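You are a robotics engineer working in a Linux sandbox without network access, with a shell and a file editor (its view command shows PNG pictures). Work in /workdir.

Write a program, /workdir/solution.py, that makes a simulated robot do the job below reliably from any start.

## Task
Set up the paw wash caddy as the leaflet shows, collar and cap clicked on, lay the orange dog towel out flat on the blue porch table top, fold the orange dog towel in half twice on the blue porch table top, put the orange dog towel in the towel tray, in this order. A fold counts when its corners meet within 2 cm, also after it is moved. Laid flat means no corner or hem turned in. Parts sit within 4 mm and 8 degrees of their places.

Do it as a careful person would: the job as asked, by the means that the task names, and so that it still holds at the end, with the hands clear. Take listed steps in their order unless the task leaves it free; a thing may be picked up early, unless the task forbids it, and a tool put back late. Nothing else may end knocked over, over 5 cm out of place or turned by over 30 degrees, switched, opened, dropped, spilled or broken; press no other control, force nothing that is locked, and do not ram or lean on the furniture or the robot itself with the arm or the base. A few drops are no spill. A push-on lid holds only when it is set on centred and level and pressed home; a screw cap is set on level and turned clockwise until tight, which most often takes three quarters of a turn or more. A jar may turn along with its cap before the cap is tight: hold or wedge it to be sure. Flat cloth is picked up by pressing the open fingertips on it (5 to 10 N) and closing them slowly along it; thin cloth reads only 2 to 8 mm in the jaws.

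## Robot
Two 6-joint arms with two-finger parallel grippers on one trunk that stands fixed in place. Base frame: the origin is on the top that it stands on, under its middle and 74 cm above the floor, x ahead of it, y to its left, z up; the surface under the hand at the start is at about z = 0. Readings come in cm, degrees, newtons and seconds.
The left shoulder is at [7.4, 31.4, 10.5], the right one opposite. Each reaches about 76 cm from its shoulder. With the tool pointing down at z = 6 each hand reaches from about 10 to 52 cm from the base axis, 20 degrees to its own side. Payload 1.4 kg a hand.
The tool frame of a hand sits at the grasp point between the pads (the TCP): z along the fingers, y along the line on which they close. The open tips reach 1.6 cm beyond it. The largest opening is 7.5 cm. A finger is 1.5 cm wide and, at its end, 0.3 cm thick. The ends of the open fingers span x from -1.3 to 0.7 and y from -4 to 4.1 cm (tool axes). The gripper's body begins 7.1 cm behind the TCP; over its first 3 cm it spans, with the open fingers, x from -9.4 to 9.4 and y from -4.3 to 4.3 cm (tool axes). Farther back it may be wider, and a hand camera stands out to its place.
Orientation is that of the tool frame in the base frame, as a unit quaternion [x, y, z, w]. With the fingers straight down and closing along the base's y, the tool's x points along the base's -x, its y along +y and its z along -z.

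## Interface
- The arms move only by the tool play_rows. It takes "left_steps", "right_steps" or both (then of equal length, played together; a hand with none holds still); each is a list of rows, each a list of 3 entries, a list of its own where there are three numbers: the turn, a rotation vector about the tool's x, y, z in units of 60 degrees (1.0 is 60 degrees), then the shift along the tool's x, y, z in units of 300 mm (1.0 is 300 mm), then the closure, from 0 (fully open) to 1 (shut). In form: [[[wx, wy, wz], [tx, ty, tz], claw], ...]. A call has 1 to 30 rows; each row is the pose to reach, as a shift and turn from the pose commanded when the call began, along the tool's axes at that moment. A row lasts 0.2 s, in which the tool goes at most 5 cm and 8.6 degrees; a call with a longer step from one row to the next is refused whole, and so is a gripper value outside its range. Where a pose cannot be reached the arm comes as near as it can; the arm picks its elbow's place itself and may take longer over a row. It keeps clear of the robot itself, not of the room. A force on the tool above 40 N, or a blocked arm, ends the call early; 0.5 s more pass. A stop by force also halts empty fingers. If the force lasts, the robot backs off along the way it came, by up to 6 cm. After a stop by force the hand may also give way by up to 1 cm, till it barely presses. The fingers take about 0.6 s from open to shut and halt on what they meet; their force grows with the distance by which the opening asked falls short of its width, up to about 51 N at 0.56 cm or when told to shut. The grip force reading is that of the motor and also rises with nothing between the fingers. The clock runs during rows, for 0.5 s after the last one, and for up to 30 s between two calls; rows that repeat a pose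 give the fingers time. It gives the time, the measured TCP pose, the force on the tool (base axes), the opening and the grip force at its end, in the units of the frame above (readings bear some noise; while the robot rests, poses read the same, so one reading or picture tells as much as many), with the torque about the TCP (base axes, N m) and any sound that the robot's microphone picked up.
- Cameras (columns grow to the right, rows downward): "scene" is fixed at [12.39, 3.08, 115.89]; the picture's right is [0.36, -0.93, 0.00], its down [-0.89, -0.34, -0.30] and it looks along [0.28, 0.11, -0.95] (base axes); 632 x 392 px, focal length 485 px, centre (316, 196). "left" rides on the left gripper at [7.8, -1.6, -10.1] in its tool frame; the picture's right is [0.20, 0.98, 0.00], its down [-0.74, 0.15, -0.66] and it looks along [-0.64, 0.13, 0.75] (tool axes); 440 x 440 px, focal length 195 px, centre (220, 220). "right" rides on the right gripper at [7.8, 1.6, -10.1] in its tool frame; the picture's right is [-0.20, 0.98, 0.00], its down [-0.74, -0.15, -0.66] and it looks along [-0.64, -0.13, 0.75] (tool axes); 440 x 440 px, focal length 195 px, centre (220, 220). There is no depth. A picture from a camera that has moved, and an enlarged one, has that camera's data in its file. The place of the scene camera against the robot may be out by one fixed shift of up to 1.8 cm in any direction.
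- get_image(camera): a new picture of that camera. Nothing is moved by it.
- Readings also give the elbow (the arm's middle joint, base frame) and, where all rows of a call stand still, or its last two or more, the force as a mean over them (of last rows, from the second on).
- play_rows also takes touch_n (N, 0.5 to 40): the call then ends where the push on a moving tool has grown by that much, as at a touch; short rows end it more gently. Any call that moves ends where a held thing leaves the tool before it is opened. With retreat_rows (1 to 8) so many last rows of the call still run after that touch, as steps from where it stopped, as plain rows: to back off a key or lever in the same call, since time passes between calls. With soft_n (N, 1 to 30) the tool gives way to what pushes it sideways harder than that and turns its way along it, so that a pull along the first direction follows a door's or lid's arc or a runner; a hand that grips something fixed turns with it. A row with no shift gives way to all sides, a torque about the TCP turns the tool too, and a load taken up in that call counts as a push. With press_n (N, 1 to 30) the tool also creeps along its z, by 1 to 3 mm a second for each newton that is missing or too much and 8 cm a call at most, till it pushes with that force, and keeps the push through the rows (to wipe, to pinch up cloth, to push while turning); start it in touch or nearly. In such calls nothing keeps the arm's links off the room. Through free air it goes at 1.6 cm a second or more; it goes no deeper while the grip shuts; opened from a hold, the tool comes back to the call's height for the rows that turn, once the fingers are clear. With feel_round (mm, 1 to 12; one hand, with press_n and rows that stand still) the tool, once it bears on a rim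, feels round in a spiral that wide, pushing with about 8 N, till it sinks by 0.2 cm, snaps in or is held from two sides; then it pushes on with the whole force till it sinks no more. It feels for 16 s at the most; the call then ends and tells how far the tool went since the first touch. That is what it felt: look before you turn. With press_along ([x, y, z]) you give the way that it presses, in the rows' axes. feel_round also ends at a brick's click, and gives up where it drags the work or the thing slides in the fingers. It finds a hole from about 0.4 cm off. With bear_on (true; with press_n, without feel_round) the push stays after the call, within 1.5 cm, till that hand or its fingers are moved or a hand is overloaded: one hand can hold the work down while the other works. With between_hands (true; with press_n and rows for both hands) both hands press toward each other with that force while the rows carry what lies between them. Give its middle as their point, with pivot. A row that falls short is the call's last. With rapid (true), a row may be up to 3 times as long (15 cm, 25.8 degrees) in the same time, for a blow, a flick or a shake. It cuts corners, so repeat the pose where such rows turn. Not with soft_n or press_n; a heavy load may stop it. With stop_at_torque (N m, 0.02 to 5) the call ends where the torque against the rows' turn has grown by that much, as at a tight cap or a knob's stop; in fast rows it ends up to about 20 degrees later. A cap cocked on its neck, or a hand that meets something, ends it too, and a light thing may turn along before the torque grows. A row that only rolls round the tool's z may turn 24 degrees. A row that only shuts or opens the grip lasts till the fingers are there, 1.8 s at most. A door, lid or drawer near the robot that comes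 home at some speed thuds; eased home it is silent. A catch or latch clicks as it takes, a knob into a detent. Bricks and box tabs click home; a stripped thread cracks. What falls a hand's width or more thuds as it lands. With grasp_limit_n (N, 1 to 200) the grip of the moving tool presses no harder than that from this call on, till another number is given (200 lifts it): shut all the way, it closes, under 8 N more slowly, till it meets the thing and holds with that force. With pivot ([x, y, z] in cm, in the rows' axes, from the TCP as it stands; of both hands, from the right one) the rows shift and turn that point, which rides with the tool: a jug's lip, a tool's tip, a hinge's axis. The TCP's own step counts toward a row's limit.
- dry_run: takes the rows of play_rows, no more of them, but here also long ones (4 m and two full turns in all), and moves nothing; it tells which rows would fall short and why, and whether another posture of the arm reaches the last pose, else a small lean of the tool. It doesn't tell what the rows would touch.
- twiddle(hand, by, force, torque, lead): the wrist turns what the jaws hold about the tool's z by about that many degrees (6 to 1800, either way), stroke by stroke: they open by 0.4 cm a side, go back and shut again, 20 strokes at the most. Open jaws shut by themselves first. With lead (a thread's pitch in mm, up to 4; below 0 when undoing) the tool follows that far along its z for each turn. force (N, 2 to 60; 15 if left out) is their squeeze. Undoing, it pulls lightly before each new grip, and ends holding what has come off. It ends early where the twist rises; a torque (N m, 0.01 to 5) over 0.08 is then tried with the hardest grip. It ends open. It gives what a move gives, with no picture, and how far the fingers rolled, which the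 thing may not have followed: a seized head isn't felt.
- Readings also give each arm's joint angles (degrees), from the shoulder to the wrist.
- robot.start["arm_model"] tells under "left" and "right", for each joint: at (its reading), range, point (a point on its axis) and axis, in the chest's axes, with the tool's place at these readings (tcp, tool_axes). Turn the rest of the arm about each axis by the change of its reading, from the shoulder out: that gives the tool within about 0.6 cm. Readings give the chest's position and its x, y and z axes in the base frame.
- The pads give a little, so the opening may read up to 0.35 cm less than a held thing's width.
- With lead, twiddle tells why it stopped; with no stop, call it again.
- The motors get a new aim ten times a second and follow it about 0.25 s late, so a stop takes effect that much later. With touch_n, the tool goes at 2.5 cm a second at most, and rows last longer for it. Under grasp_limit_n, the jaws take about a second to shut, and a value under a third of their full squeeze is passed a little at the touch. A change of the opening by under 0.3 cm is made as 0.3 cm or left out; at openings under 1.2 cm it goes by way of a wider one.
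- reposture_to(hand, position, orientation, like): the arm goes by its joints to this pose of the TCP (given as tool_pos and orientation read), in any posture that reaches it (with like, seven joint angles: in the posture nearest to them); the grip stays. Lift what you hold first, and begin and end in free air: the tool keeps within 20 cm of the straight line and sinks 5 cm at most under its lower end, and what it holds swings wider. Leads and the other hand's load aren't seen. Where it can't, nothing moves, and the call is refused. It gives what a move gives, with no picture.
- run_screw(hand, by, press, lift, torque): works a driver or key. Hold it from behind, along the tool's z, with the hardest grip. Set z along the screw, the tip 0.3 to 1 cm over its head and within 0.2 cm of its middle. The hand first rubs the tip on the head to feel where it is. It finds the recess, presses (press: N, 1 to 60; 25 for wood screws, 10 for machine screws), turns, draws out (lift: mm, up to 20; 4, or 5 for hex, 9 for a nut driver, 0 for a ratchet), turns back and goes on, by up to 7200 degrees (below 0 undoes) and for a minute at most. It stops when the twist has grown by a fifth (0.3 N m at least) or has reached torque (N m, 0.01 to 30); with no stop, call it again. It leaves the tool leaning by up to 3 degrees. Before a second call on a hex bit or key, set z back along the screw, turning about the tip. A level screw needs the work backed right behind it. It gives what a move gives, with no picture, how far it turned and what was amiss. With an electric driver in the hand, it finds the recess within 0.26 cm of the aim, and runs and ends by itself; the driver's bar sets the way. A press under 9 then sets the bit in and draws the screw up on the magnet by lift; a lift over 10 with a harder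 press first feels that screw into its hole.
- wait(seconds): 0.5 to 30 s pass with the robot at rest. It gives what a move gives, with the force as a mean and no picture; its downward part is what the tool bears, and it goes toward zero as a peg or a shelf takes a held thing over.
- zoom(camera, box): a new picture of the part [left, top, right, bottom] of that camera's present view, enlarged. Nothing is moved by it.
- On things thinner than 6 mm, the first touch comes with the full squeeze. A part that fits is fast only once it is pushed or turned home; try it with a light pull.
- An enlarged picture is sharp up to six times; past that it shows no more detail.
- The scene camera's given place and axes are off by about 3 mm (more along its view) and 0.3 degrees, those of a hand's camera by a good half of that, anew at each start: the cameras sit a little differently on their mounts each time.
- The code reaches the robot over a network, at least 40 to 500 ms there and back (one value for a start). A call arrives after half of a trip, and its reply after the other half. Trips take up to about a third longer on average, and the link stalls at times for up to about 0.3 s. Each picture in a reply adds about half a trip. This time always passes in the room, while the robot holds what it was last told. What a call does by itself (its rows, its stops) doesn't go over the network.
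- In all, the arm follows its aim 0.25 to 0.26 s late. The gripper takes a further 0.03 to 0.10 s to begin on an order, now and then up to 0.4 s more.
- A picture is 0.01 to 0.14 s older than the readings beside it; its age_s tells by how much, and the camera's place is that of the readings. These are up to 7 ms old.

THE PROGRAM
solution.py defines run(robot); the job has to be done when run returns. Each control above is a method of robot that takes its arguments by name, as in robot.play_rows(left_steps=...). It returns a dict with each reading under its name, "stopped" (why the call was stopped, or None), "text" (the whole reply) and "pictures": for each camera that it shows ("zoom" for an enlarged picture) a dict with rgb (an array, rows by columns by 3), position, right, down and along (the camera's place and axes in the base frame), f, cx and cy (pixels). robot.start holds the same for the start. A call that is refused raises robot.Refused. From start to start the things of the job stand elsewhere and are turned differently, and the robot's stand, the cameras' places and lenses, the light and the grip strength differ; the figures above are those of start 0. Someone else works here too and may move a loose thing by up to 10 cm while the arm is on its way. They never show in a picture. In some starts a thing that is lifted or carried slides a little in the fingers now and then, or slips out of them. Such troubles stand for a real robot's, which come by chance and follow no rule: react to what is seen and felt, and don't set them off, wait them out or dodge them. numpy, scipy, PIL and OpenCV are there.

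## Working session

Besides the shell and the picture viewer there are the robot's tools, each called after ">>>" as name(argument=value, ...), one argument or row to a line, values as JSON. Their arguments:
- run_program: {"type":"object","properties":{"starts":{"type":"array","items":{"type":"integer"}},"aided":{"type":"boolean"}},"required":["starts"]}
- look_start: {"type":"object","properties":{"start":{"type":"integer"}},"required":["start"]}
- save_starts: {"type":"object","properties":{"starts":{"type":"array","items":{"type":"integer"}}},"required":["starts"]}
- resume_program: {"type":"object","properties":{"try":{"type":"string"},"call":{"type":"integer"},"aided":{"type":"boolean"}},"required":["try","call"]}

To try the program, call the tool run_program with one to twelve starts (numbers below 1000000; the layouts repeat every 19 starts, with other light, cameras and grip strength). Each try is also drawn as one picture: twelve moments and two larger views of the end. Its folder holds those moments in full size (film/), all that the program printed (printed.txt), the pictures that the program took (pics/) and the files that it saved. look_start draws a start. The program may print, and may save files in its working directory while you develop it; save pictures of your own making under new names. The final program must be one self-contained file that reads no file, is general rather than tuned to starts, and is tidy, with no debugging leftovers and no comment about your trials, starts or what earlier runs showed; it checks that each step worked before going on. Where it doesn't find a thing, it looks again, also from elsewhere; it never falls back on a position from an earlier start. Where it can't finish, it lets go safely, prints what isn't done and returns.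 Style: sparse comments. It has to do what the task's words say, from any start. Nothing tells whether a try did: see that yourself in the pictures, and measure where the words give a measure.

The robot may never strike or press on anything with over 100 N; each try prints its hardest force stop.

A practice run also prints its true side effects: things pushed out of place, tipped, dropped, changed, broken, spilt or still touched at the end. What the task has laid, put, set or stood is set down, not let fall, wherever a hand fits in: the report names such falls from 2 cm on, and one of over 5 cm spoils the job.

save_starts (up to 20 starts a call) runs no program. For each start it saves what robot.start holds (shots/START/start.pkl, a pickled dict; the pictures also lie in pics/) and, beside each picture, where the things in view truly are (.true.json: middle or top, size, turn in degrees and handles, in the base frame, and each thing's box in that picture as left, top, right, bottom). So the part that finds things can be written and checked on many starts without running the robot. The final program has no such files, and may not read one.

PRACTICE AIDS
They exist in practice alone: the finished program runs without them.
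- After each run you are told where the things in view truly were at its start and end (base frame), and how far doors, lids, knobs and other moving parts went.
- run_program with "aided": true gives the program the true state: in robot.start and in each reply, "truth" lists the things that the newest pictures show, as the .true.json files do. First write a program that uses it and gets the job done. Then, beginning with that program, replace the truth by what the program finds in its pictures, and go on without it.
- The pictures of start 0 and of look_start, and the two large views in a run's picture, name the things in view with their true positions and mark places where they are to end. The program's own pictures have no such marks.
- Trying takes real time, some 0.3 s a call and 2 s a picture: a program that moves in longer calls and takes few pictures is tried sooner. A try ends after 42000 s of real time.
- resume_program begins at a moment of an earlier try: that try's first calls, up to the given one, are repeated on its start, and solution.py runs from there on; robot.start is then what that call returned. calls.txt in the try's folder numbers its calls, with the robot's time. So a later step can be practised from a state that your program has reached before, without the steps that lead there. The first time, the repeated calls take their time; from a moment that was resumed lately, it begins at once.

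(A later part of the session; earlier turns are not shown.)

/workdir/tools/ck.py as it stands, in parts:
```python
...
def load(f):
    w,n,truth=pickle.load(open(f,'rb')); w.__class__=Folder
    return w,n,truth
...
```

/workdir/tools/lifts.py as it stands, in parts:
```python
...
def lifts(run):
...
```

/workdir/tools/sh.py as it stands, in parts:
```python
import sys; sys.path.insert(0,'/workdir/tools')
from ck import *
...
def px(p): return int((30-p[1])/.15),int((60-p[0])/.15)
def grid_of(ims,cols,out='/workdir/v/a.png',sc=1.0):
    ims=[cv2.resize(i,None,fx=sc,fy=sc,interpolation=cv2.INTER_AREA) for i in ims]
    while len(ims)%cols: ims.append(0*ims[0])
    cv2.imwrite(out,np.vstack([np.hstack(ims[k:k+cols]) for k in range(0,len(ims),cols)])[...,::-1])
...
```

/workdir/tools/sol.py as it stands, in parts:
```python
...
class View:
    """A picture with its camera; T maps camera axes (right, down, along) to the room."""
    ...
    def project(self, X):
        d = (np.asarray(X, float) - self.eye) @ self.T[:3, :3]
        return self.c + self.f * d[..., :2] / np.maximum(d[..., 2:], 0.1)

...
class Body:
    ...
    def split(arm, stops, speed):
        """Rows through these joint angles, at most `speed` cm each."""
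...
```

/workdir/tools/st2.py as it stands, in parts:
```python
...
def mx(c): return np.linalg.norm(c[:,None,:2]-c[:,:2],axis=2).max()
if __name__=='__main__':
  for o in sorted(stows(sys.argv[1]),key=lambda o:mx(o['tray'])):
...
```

```bash
cd /workdir && cat > tools/closes.py <<'E'
"""closes.py KIND a b cols size: close-ups with the true corners (shifted to fit) marked"""
import sys,glob,pickle,numpy as np,cv2
sys.path.insert(0,'/workdir/tools')
from sol import View
def items(kind):
    out=[]
    for f in sorted(glob.glob('/workdir/runs/1[3-9]*/*close_%s.pkl'%kind)):
        rgb,T,fo,c,C,tab=pickle.load(open(f,'rb')); out.append((f,View(rgb,T,fo,c),C,tab))
    return out
def mx(c): return np.linalg.norm(c[:,None,:2]-c[:,:2],axis=2).max()
if __name__=='__main__':
    kind,a,b,cols,size=sys.argv[1],*map(int,sys.argv[2:6])
    I=[i for i in items(kind) if mx(i[2])<6 or 'half' in kind][a:b]; ims=[]
    for f,v,C,tab in I:
        im=np.ascontiguousarray(v.rgb[...,::-1]).copy(); s=size/im.shape[0]; im=cv2.resize(im,None,fx=s,fy=s,interpolation=cv2.INTER_CUBIC)
        for k,col in zip(np.argsort(C[:,2]),[(255,0,0),(0,255,0),(0,255,255),(255,255,255)]):
            u=v.project(C[k]+[.35,.4,0])*s; cv2.circle(im,(int(u[0]),int(u[1])),3,col,-1)
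        cv2.putText(im,'%s %s %.1f'%(f.split('/')[-2][-3:],f.split('/')[-1][1:5],mx(C)),(4,16),0,.55,(255,255,255),1); ims.append(im)
    while len(ims)%cols: ims.append(0*ims[0])
    cv2.imwrite('/workdir/v/a.png',np.vstack([np.hstack(ims[i:i+cols]) for i in range(0,len(ims),cols)]))
E
python3 tools/closes.py tray_top 0 15 5 400; cp v/a.png v/b.png;  python3 tools/closes.py quarter_side 0 15 5 400
```

```text
(no output)
```

View /workdir/v/b.png

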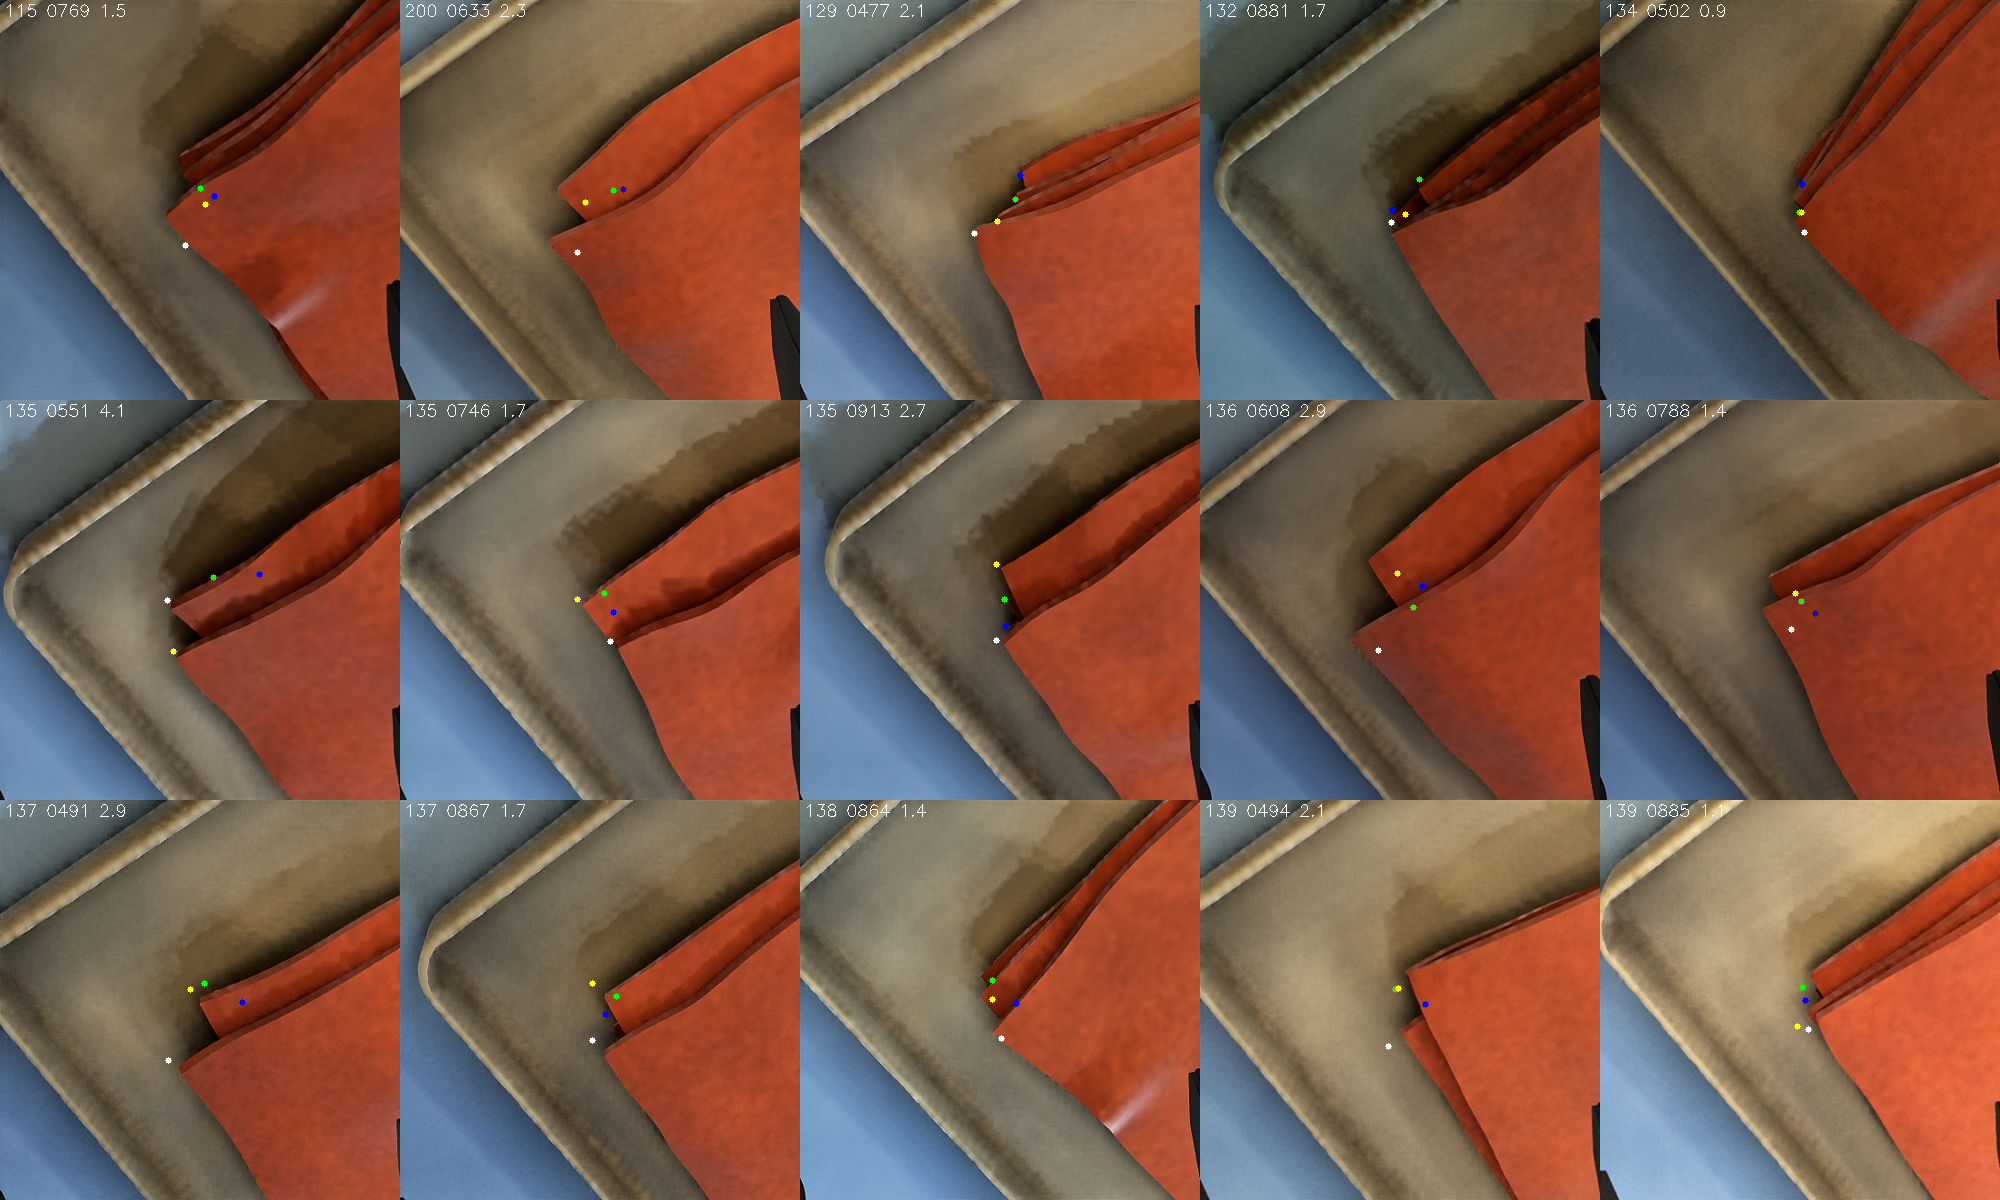

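View /workdir/v/a.png

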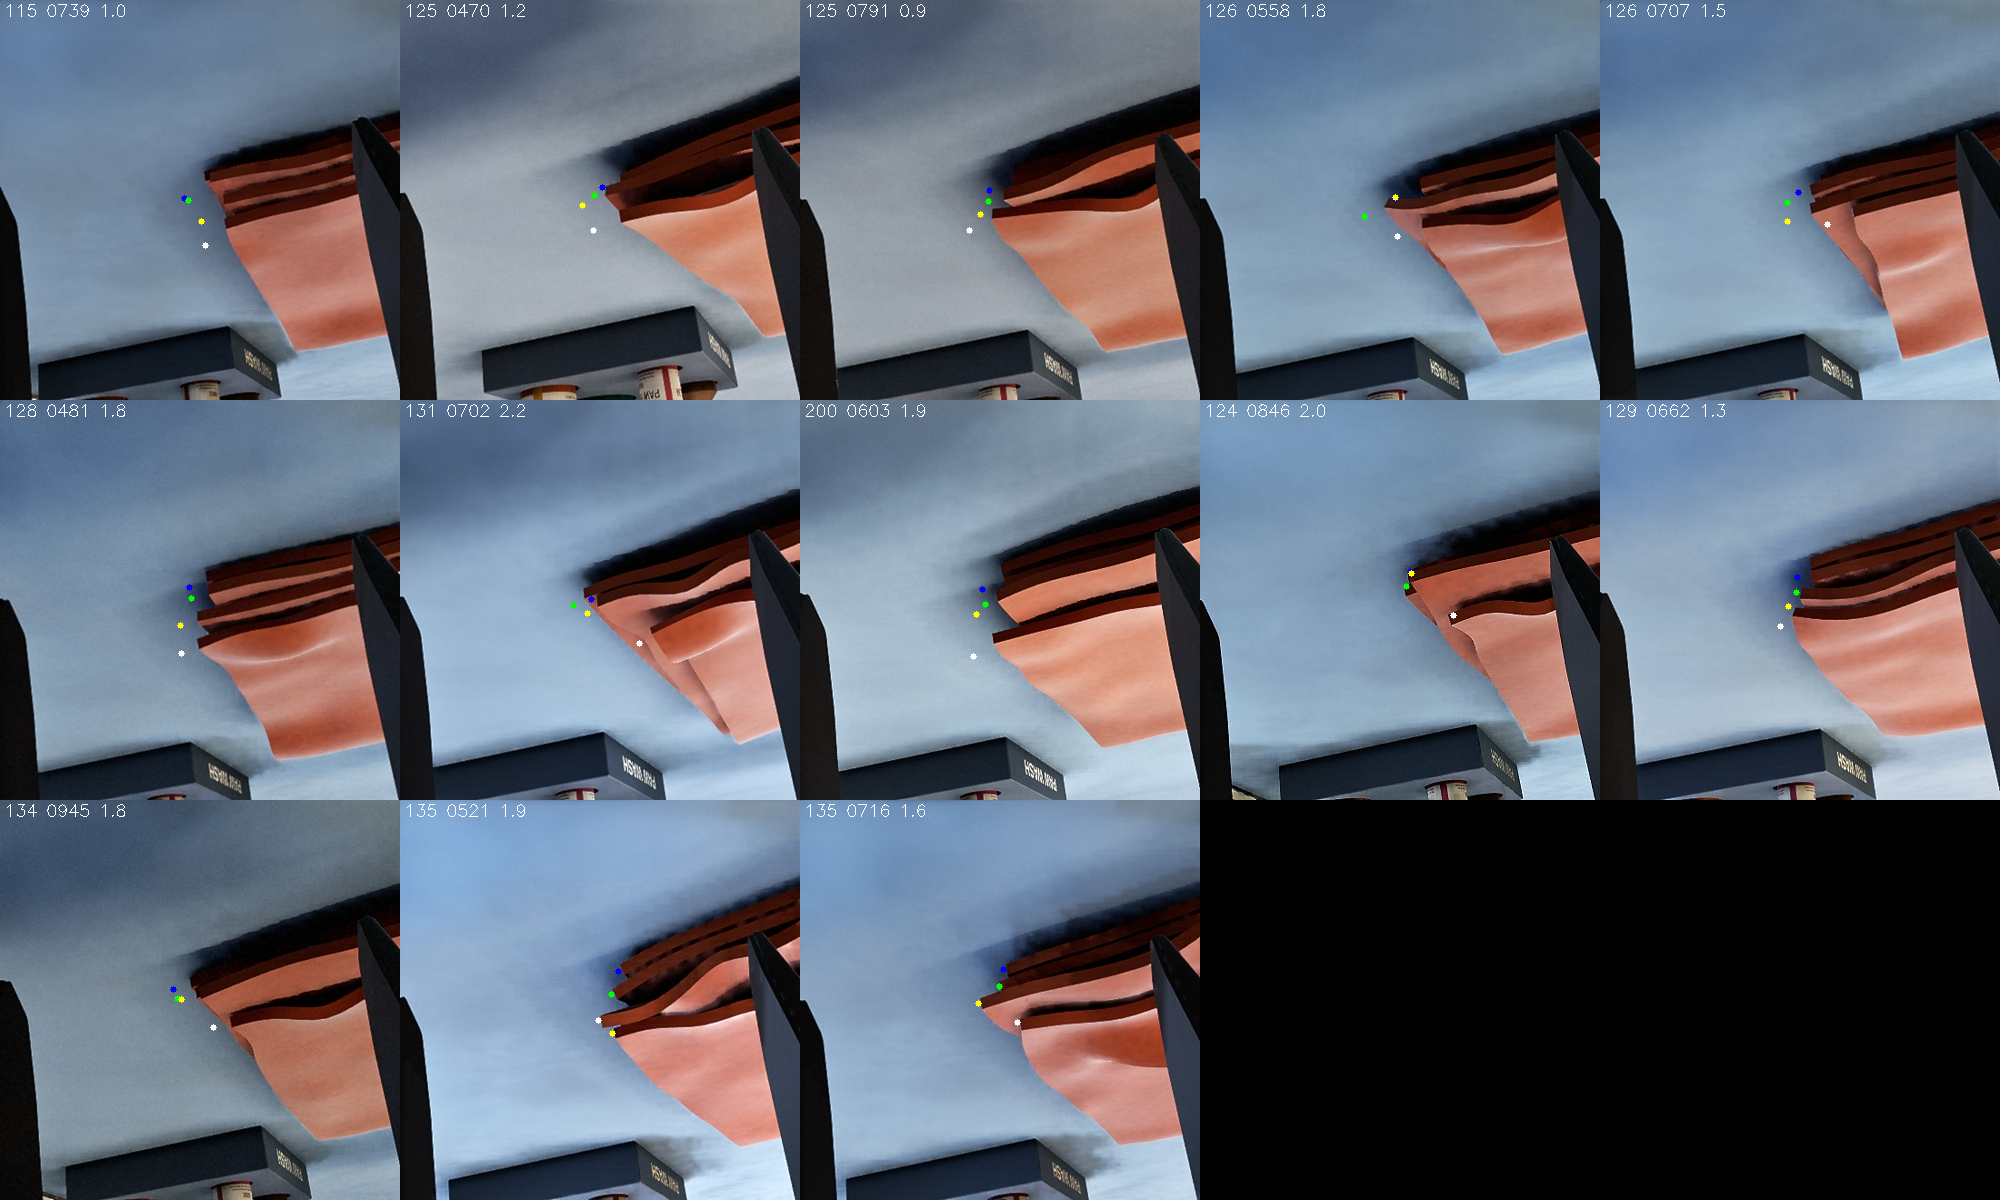

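```bash
cd /workdir && awk '/^\[(62[7-9]|6[345][0-9]) /' runs/137_start129/log.txt | grep -v travel | cut -c1-220
```

```text
[627 t=1177 r=2589] TOWEL half [[37.0, 19.9, 0.7], [36.1, 18.4, 1.7], [37.2, -21.1, 1.4], [37.0, -21.0, 0.6]] top 2.0
[627 t=1177 r=2589]    A-B [0.9 1.5] D-C [-0.2  0.1]
[627 t=1177 r=2589] folded? [[23.7, 20.3], [37.3, 20.5], [37.3, -20.6], [24.1, -21.2]] [ 0.16 -0.08 -0.27 -0.39] 1.024 ledge 2.9
[627 t=1177 r=2589] true? 2 [ 0.88 -0.11] [0.3  0.27] beyond 0.88 ledge 2.85
[627 t=1177 r=2589] verdict True
[627 t=1177 r=2589] AIMS [[36.38, 20.61, 0.0], [37.0, -20.89, 0.0]]
[636 t=1191 r=2601] corner left [37.26 20.5 ] [-0.9  -0.15] tip [31.72 19.59  6.52]
[639 t=1196 r=2611] holds [3.06 5.34]
[639 t=1196 r=2611] share 1
[640 t=1199 r=2629] shut [-0.12 -0.11  0.53  0.56 29.5 ]
[641 t=1201 r=2637] grip 0.55
[642 t=1201 r=2639] TOWEL shut [[34.9, 18.5, 1.9], [35.5, 17.3, 3.0], [37.2, -20.8, 1.4], [37.1, -20.8, 0.6]] top 3.0
[644 t=1205 r=2661] corner None [37.19  2.  ] [-0.42 -1.36] tip None
[644 t=1205 r=2661] TOWEL drag [[36.0, 39.0, 4.4], [35.9, 38.1, 5.0], [36.7, 0.0, 1.4], [36.6, 0.1, 0.6]] top 5.0
[644 t=1205 r=2661] a 3.0635012851460317 a_eff 2.67886049184154 b 5.341524570840995 0.5
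[646 t=1210 r=2681] corner left [36.77  0.64] [ 0.18 -0.45] tip [30.78 14.71 14.66]
[648 t=1214 r=2699] corner left [36.94  0.19] [0.09 0.76] tip [31.16  5.1   7.08]
[650 t=1218 r=2711] placed [-0.18  0.13 -0.2 ]
[651 t=1218 r=2712] TOWEL down [[36.2, 2.0, 4.5], [36.2, 0.8, 3.9], [36.7, 0.0, 1.3], [36.6, 0.1, 0.6]] top 4.7
[652 t=1220 r=2717] release tilt 20.12451629965782
[657 t=1227 r=2725] towel [[37.7, 0.8, 1.7], [37.1, 0.2, 1.3], [36.7, 0.1, 0.9], [36.6, 0.1, 0.3]] open 0.28 top 3.7
[658 t=1227 r=2726] TOWEL quarter [[37.7, 0.8, 1.7], [37.1, 0.2, 1.3], [36.7, 0.1, 0.9], [36.6, 0.1, 0.3]] top 3.7
[658 t=1227 r=2726]    A-B [0.6 0.6] D-C [-0.1  0. ] B-C [0.4 0.1] A-D [1.1 0.7] max 1.3
[658 t=1227 r=2726] folded? [[23.3, 20.7], [38.2, 21.1], [38.1, 1.0], [23.4, 0.9]] [-0.85  1.26 -0.6   1.08] 1.069 ledge 1.7
[658 t=1227 r=2726] true? 4 [1.11 0.1 ] beyond 1.12 ledge 1.65
[658 t=1227 r=2726] verdict True
[658 t=1227 r=2726] AIMS [[37.03, 0.95, 0.0]]
```

```bash
cd /workdir && cat > tools/f2.py <<'E'
"""f2.py RUNGLOB: one line per second fold"""
import sys,re,glob,ast,numpy as np
np.set_printoptions(suppress=True,precision=1,floatmode='fixed',linewidth=250,sign='+')
num=lambda s:np.array(re.findall(r'-?\d+\.?\d*(?:e-?\d+)?',s),float)
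def folds(pat):
  out=[]
  for R in sorted(glob.glob('/workdir/runs/'+pat+'*')):
    order=[0,1,2,3]; cur=None; P={}
    for l in open(R+'/log.txt'):
        if 'PARAMS' in l: P=ast.literal_eval(l.split('PARAMS')[1].strip())
        m=re.search(r'\[(\d+) .*TOWEL (\w+) (\[\[.*\]\])',l)
        if m:
            c=np.array(ast.literal_eval(m.group(3))); st=m.group(2)
            if st=='flat': order=[int(np.argmax((c-c.mean(0))[:,:2]@d)) for d in ([-1,1],[1,1],[1,-1],[-1,-1])]; cur=None
            if st=='half': cur=dict(run=R,call=int(m[1]),P=P,corners=[])
            if cur is not None:
                cur[st]=c[order]
                if st=='quarter': cur['callq']=int(m[1]); out.append(cur); cur=None
        if cur is not None:
            m=re.search(r'\] (holds|shut|grip|a |folded\?|release tilt|placed)(.*)',l)
            if m: cur['_'+m[1].strip()]=num(m[2])
            m=re.search(r'\] corner (\w+) (\[.*?\]) (\[.*?\]|None) tip (.*)',l)
            if m: cur['corners'].append((m[1],num(m[2])+(num(m[3]) if m[3]!='None' else np.nan),num(m[4])))
  return out
def mx(c): return np.linalg.norm(c[:,None,:2]-c[:,:2],axis=2).max()
if __name__=='__main__':
  for o in sorted(folds(sys.argv[1]),key=lambda o:o['quarter'][1,0]-o['quarter'][2,0]):
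    H,S,G,D,Q=(o[k][:,:2] for k in('half','shut','drag','down','quarter')); cs=o['corners']
    print(o['run'][-3:],o['call'],'b%.1f a%.1f g%.2f'%(o['_holds'][1],o['_holds'][0],o['_grip'][0]),'HAB',H[0]-H[1],'s0-B',cs[0][1]-H[1],'ends-C',*[c[1]-G[2] for c in cs[-3:]],'Cmv',Q[2]-G[2],'down B',D[1]-D[2],'A',D[0]-D[2],'Q B',Q[1]-Q[2],'A',Q[0]-Q[2],'%.1f'%mx(Q))
E
python3 tools/f2.py 137
```

```text
140 443 b4.2 a3.1 g0.53 HAB [+2.1 -1.5] s0-B [+3.0 +0.2] ends-C [+0.5 -0.7] [+0.5 -0.9] [+0.4 -0.5] Cmv [-0.1 -0.3] down B [-3.9 +1.5] A [-1.0 +0.9] Q B [-2.8 +0.2] A [-1.1 -1.7] 2.8
139 602 b4.3 a3.0 g0.53 HAB [+1.3 -1.3] s0-B [+2.0 +0.8] ends-C [-0.0 +0.6] [+0.0 +0.4] [-0.2 +0.7] Cmv [+0.0 -0.4] down B [-3.2 +2.1] A [-1.2 +1.5] Q B [-1.6 +0.6] A [-1.5 -1.5] 2.1
140 615 b4.2 a3.0 g0.56 HAB [-0.4 -1.2] s0-B [+0.1 +0.3] ends-C [+0.6 -0.1] [+0.3 -0.3] [+0.0 +0.0] Cmv [+0.1 +0.1] down B [-1.4 +3.2] A [-1.7 +0.8] Q B [-1.2 +0.4] A [-1.4 -1.3] 1.9
141 464 b4.6 a3.0 g0.53 HAB [+0.9 -1.2] s0-B [+0.8 +0.6] ends-C [-0.4 +0.0] [-0.6 -0.1] [-0.8 +0.1] Cmv [-0.2 -0.2] down B [-2.6 +1.8] A [-0.7 +0.7] Q B [-1.2 +0.3] A [-0.7 -1.6] 2.0
124 811 b5.3 a3.2 g0.58 HAB [+0.1 -1.7] s0-B [+0.9 +0.6] ends-C [+1.1 +0.8] [+1.0 +0.5] [+1.0 +0.8] Cmv [+0.0 -0.2] down B [-2.1 +2.7] A [-1.8 +1.9] Q B [-1.2 +0.3] A [-0.4 -1.5] 2.0
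134 910 b5.0 a3.3 g0.49 HAB [-0.1 -1.6] s0-B [-0.6 +0.4] ends-C [-0.3 +0.3] [-0.4 +0.1] [-0.5 +0.4] Cmv [+0.0 -0.3] down B [-1.8 +2.6] A [-1.5 +2.1] Q B [-1.2 +0.4] A [-0.7 -1.3] 1.8
138 654 b5.2 a3.4 g0.67 HAB [+1.5 -0.7] s0-B [+1.7 -0.2] ends-C [+0.8 +0.5] [+0.7 +0.3] [+0.7 +0.7] Cmv [+0.1 +0.0] down B [-3.0 +3.9] A [-0.8 +3.6] Q B [-1.0 +0.1] A [+0.0 -3.1] 3.5
134 448 b4.3 a3.6 g0.65 HAB [+0.6 -1.6] s0-B [+1.4 +0.5] ends-C [-0.1 +0.6] [-0.2 +0.5] [-0.1 +0.9] Cmv [+0.0 +0.1] down B [-2.3 +2.7] A [-0.6 +2.0] Q B [-0.8 +1.0] A [-0.5 +0.2] 1.3
139 440 b5.2 a3.4 g0.64 HAB [-0.2 -1.7] s0-B [+0.8 +0.8] ends-C [-0.1 +0.5] [-0.1 +0.2] [+0.3 +0.6] Cmv [-0.1 -0.3] down B [-2.3 +3.0] A [+0.0 +0.8] Q B [-0.8 -0.4] A [+0.3 +1.0] 1.8
139 830 b4.9 a3.0 g0.55 HAB [-0.5 -1.6] s0-B [+1.0 +0.7] ends-C [-0.1 +0.9] [+0.0 +1.1] [+0.1 +1.0] Cmv [+0.1 -0.3] down B [-2.2 +1.5] A [+0.2 +1.2] Q B [-0.4 +1.2] A [+0.3 +1.3] 1.3
135 859 b4.4 a3.2 g0.53 HAB [+0.4 -1.1] s0-B [+0.8 +0.6] ends-C [+0.3 +0.5] [+0.3 +0.3] [+0.2 +0.6] Cmv [+0.0 -0.1] down B [-2.5 +2.6] A [-0.8 +1.8] Q B [-0.3 +0.9] A [-0.7 -0.7] 1.6
136 734 b4.6 a3.2 g0.56 HAB [+0.0 -1.7] s0-B [-0.5 -0.0] ends-C [-0.5 -0.4] [-0.9 -0.9] [-1.0 -0.4] Cmv [-0.1 +0.1] down B [-2.4 +1.7] A [-0.9 +0.3] Q B [-0.3 -0.4] A [-0.1 -1.0] 1.0
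132 827 b5.1 a3.0 g0.48 HAB [+0.7 -2.9] s0-B [-0.4 +0.3] ends-C [-0.2 +0.5] [-0.4 +0.4] [-0.3 +0.6] Cmv [+0.2 -0.1] down B [-0.9 +1.0] A [-0.1 +1.5] Q B [-0.2 +1.1] A [+0.2 +1.6] 1.6
135 681 b5.0 a3.0 g0.60 HAB [-0.2 +0.2] s0-B [+0.2 +0.6] ends-C [+0.6 +0.7] [+0.8 +0.4] [+0.8 +0.7] Cmv [-0.1 -0.6] down B [-2.7 +5.4] A [-0.4 +2.2] Q B [-0.2 +0.2] A [+0.7 -1.1] 1.6
129 923 b4.3 a3.4 g0.60 HAB [+0.2 -1.7] s0-B [-0.5 +0.5] ends-C [+0.2 +0.4] [-0.3 +0.3] [-0.0 +0.6] Cmv [+0.0 +0.0] down B [-1.6 +2.3] A [-1.7 +1.7] Q B [-0.2 +0.2] A [+0.0 -0.9] 1.1
124 632 b5.1 a2.9 g0.55 HAB [-0.2 -1.7] s0-B [+0.3 +0.7] ends-C [+0.3 +0.6] [+0.3 +0.4] [+0.4 +0.5] Cmv [+0.0 -0.1] down B [-2.0 +1.8] A [-0.6 +0.7] Q B [+0.0 +0.5] A [-0.5 -0.9] 1.5
138 810 b4.6 a3.4 g0.50 HAB [+0.9 -1.3] s0-B [+1.1 +0.4] ends-C [+0.3 -0.7] [+0.3 -1.0] [+0.6 -0.5] Cmv [+0.0 +0.0] down B [-2.2 +1.3] A [+0.1 -0.2] Q B [+0.0 -0.5] A [+0.5 -1.0] 1.1
137 678 b4.7 a3.1 g0.48 HAB [+0.3 -1.8] s0-B [+1.7 +0.5] ends-C [+2.2 +0.6] [+1.9 +0.3] [+1.7 +0.7] Cmv [-0.1 +0.1] down B [-1.5 +1.9] A [+0.3 +0.8] Q B [+0.2 +0.4] A [+1.1 -0.8] 1.5
139 996 b4.0 a3.2 g0.64 HAB [+0.0 -1.8] s0-B [-0.2 +0.7] ends-C [-0.5 +0.6] [-0.4 +0.5] [-0.2 +0.7] Cmv [-0.1 -0.1] down B [-1.7 +4.4] A [-1.1 +1.2] Q B [+0.2 -0.9] A [+0.1 -1.3] 1.3
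137 813 b4.9 a3.0 g0.48 HAB [-0.2 -1.8] s0-B [+0.1 +0.5] ends-C [+0.6 +0.6] [+0.0 +0.4] [+0.2 +0.6] Cmv [-0.1 -0.3] down B [-1.1 +2.0] A [-1.0 +1.2] Q B [+0.3 +1.0] A [-0.2 -0.5] 1.6
141 824 b5.3 a3.3 g0.53 HAB [-0.4 -1.7] s0-B [-1.1 +0.6] ends-C [-0.4 +0.3] [-0.4 +0.2] [-0.6 +0.3] Cmv [+0.0 -0.2] down B [-1.8 +2.6] A [-0.6 +1.1] Q B [+0.6 +0.7] A [-0.4 -0.5] 1.6
129 423 b5.2 a3.0 g0.55 HAB [-0.1 -1.8] s0-B [-0.4 +0.6] ends-C [+0.4 +0.7] [+0.2 +0.7] [+0.6 +0.9] Cmv [+0.0 +0.1] down B [-1.9 +3.4] A [+0.1 +1.6] Q B [+0.9 +0.9] A [+0.4 +0.3] 1.3
137 437 b4.9 a3.0 g0.57 HAB [-0.1 -1.1] s0-B [+0.5 +0.4] ends-C [+1.0 +0.7] [+1.2 +0.5] [+1.2 +1.0] Cmv [+0.0 -0.2] down B [-0.6 +2.5] A [+0.1 +1.4] Q B [+0.9 +1.1] A [+0.3 -0.4] 1.6
140 850 b4.5 a3.2 g0.43 HAB [+0.1 +0.2] s0-B [+0.5 +0.4] ends-C [+1.9 +0.6] [+2.1 +0.9] [+2.5 +1.6] Cmv [+0.0 +0.0] down B [-2.1 +5.9] A [+1.0 +3.1] Q B [+0.9 +2.8] A [+1.5 +0.4] 2.9
132 578 b5.1 a3.4 g0.55 HAB [+0.0 -1.0] s0-B [+1.1 +0.5] ends-C [+0.7 +0.8] [+0.5 +0.4] [+0.9 +0.7] Cmv [-0.4 -0.3] down B [-2.4 +4.5] A [-1.1 +1.9] Q B [+1.0 +0.8] A [+1.6 -0.3] 1.6
135 486 b4.6 a3.2 g0.55 HAB [+0.7 -0.6] s0-B [+1.3 +0.6] ends-C [+0.8 +0.9] [+0.9 +0.8] [+1.2 +1.1] Cmv [-0.2 -0.4] down B [-1.4 +3.3] A [+0.3 +2.6] Q B [+1.0 +1.6] A [+1.0 +0.1] 1.9
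138 493 b5.2 a3.3 g0.53 HAB [+0.3 -1.0] s0-B [+0.3 +0.5] ends-C [+0.9 +0.0] [+0.9 -0.3] [+0.9 +0.1] Cmv [+0.1 -0.4] down B [-2.3 +4.8] A [+0.9 +1.9] Q B [+1.0 +0.9] A [+0.9 -0.5] 1.4
129 627 b5.3 a3.1 g0.55 HAB [-0.9 -1.5] s0-B [-0.6 +0.5] ends-C [+0.2 +0.5] [+0.4 +0.1] [+0.4 +0.8] Cmv [+0.0 +0.0] down B [-0.4 +1.9] A [-0.4 +0.7] Q B [+1.1 +0.7] A [+0.5 +0.1] 1.3
134 717 b4.3 a3.5 g0.61 HAB [+0.0 -0.3] s0-B [-0.2 +0.6] ends-C [+0.5 +0.6] [+0.2 +0.4] [+0.4 +0.5] Cmv [+0.0 +0.0] down B [-1.7 +4.2] A [-0.1 +3.0] Q B [+1.2 +0.8] A [+0.3 -1.7] 2.7
136 554 b5.1 a3.4 g0.59 HAB [-0.1 -1.5] s0-B [-1.2 +0.1] ends-C [-0.5 +0.0] [-0.5 +0.2] [-0.2 +0.3] Cmv [+0.3 -0.5] down B [-1.2 +3.0] A [+0.2 +1.1] Q B [+1.4 +2.0] A [+0.2 +0.0] 2.4
```

```bash
cd /workdir && cat tools/sheets.py; python3 - <<'E'
import sys,glob; sys.path.insert(0,'tools')
from lifts import *
for r in sorted(glob.glob('/workdir/runs/137*')):
    s=''; last=None
    for o in lifts(r):
        if last is not None and o['call']-last>3: s+='\n      '
        s+=' %d:%.2f %s%s%s'%(o['call'],o['open'],o['kind'][0],o['way'][0].upper(),'!' if o['failed'] else '')+(' =F' if o['flat'] else ''); last=o['call2']
    print(r[-3:],s)
E
```

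```text
"""sheets.py RUN [first last scale cols]: spread sheets with true corners (1-4) and the chosen pair"""
import sys,re,glob,ast,numpy as np,cv2
run=glob.glob('/workdir/runs/'+sys.argv[1])[0]
a,b=(int(x) for x in sys.argv[2:4]) if len(sys.argv)>3 else (0,99)
sc=float(sys.argv[4]) if len(sys.argv)>4 else 1.3; cols=int(sys.argv[5]) if len(sys.argv)>5 else 5
T={};P={};G={};last=None
for l in open(run+'/log.txt'):
    m=re.match(r'\[(\d+) .*?\] towel (\[\[.*\]\]) open (\S+)',l)
    if m: last=int(m[1]); T[last]=(np.array(ast.literal_eval(m[2])),m[3])
    m=re.match(r'\[(\d+) .*?\] pair (\S+) \[(.*?)\] \[(.*?)\] \S+ (\w+)',l)
    if m and m[5]!='None': P[last]=(m[2],np.array(m[3].split(),float),np.array(m[4].split(),float),m[5])
    m=re.match(r'\[(\d+) .*?\] grip (\S+) (\S+)$',l)
    if m and last: G.setdefault(last,m[2]+' '+m[3])
ims=[]
for f in sorted(glob.glob(run+'/d*_sheet.jpg'))[a:b]:
    n=int(f[-14:-10]); im=cv2.resize(cv2.imread(f),None,fx=sc,fy=sc,interpolation=cv2.INTER_CUBIC); h,w=im.shape[:2]
    px=lambda p:(int(w-(p[1]+30.2)/.3*sc),int(h-(p[0]-13)/.3*sc))
    if n in P:
        for p in P[n][1:3]: cv2.circle(im,px(p),8,(255,255,0),2)
        cv2.putText(im,P[n][0]+' '+P[n][3][:3]+' '+G.get(n,''),(3,h-5),0,0.45,(255,255,255),1)
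    if n in T:
        for k,c in enumerate(T[n][0]):
            cv2.circle(im,px(c),2,(0,255,255),-1); cv2.putText(im,'abcd'[k]+('^' if c[2]>0.65 else ''),px(c),0,0.5,(0,255,255),1)
    cv2.putText(im,str(n),(3,12),0,0.45,(255,255,255),1); ims.append(im)
while len(ims)%cols: ims.append(0*ims[0])
cv2.imwrite('/workdir/v/a.png',np.vstack([np.hstack(ims[k:k+cols]) for k in range(0,len(ims),cols)]))
124  312:0.25 oT 342:0.52 dT 366:0.59 sO 390:0.73 dT 413:0.62 lO 432:0.96 lO 451:0.98 lO 470:0.98 lO 485:0.88 lT 504:0.87 lO 523:0.99 lO 542:0.97 lO 561:0.99 lO =F
       696:0.32 oT 715:0.63 oO 737:0.80 lO 754:0.87 lO =F
       865:0.29 oT
       903:0.34 oT 924:0.63 lO 946:0.74 oT
129  316:0.38 dT 334:0.57 oO 353:0.62 oT 370:0.75 lO =F
       516:0.25 oT 533:0.71 oO 548:0.81 oT 563:0.88 lO 578:0.99 lO =F
       715:0.29 nT 730:0.41 dO! 758:0.40 oO 777:0.53 lT 792:0.93 lO 808:0.89 lT 823:0.89 lO 838:0.87 lT! 856:0.39 oT 873:0.86 oO =F
132  329:0.26 dT 347:0.48 lO 363:0.49 oT 380:0.57 lO 396:0.43 oT 413:0.52 lO 430:0.45 oT 447:0.55 lO 463:0.48 oT 486:0.54 oO 504:0.70 lT 523:0.94 lO =F
       654:0.37 oT 670:0.40 lO 692:0.86 lT 707:0.95 lO 722:0.87 lT 744:0.90 lO 759:0.94 lO 774:0.98 lO =F
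       905:0.33 oT!
133  298:0.28 oT 324:0.63 lO 341:0.64 dT 358:0.63 lO 374:0.82 lT
134  322:0.25 dT! 350:0.30 dO 369:0.50 lT 390:0.96 lO =F
       526:0.37 oO 541:0.46 oT 561:0.55 oO 583:0.54 oT 609:0.66 lO 625:0.85 lT 644:0.89 lO 659:0.97 lT
       802:0.30 oT 819:0.81 oT 839:0.71 lO 855:0.96 lO =F
135  321:0.27 dT 339:0.54 lO 356:0.47 dT 378:0.63 lO 394:0.86 lT 409:0.97 lO =F 424:0.98 lT! =F
       582:0.49 oO! 607:0.42 lO 631:0.80 lT =F
       770:0.35 oO 787:0.44 nT 809:0.48 dO =F
       952:0.32 oT 970:0.51 dO
136  321:0.28 oT! 349:0.33 oT 367:0.57 lO 391:0.77 lT 406:0.89 lO =F 421:0.97 lT 436:0.85 lO 451:0.91 lT 466:0.93 lT 481:0.92 lT 496:0.97 lO =F
       632:0.36 oO 647:0.55 oT 668:0.66 lO 684:0.97 lT
       827:0.40 oT 851:0.57 lT
137  313:0.27 dT 331:0.42 oO 346:0.76 oT 363:0.74 lO 380:0.99 lT =F
       575:0.29 oO 604:0.53 oT 625:0.85 lT =F
       756:0.29 oT =F
138  306:0.28 oT 324:0.49 oO!
       358:0.34 oO 378:0.58 oT 400:0.75 oO 415:0.77 lT 438:0.93 lT =F
       571:0.33 oO 588:0.56 oT 603:0.71 lT =F
       713:0.28 sT 738:0.54 lO 754:0.94 lT =F
       888:0.30 nT
139  295:0.28 oT 313:0.54 lO 336:0.53 dT 353:0.62 lO 369:0.82 lT 389:0.91 lO =F
       518:0.38 oT 535:0.69 lO 550:0.95 lO =F
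       680:0.30 lO 695:0.78 lO 710:0.86 lT 729:0.93 lT 755:0.92 lT 774:0.93 lO =F
       909:0.48 oT! 927:0.34 dT 947:0.64 lO =F
140  357:0.30 nT 377:0.59 lO =F 392:0.96 lT =F
       528:0.35 oT 544:0.52 lT 566:0.81 lO
       693:0.34 oT 709:0.74 oT 739:0.66 lO 754:0.85 lO 769:0.95 lT 784:0.85 lO 800:0.82 lT =F
       928:0.38 nT
141  306:0.26 dT 324:0.40 lO 341:0.60 lT 361:0.84 lO 376:0.93 lT 399:0.95 lO 414:0.96 lT =F
       542:0.39 dO 557:0.52 oT 576:0.59 lO! 594:0.47 lT 610:0.96 lO 625:0.98 lT 640:0.93 lO 656:0.86 lT 678:0.72 lO 701:0.78 lT 723:0.79 lO 738:0.96 lO 760:0.98 lO 775:0.97 lO =F
```

```bash
cd /workdir && python3 tools/sheets.py 137_start124 4 14 1.5 5 && cp v/a.png v/b1.png && python3 tools/sheets.py 137_start136 3 13 1.5 5 && cp v/a.png v/b2.png && python3 tools/sheets.py 137_start141 16 26 1.5 5 && cp v/a.png v/b3.png && python3 -c "
import cv2,numpy as np
cv2.imwrite('v/a.png',np.vstack([cv2.imread('v/b%d.png'%k) for k in (1,2,3)]))"
```

```text
(no output)
```

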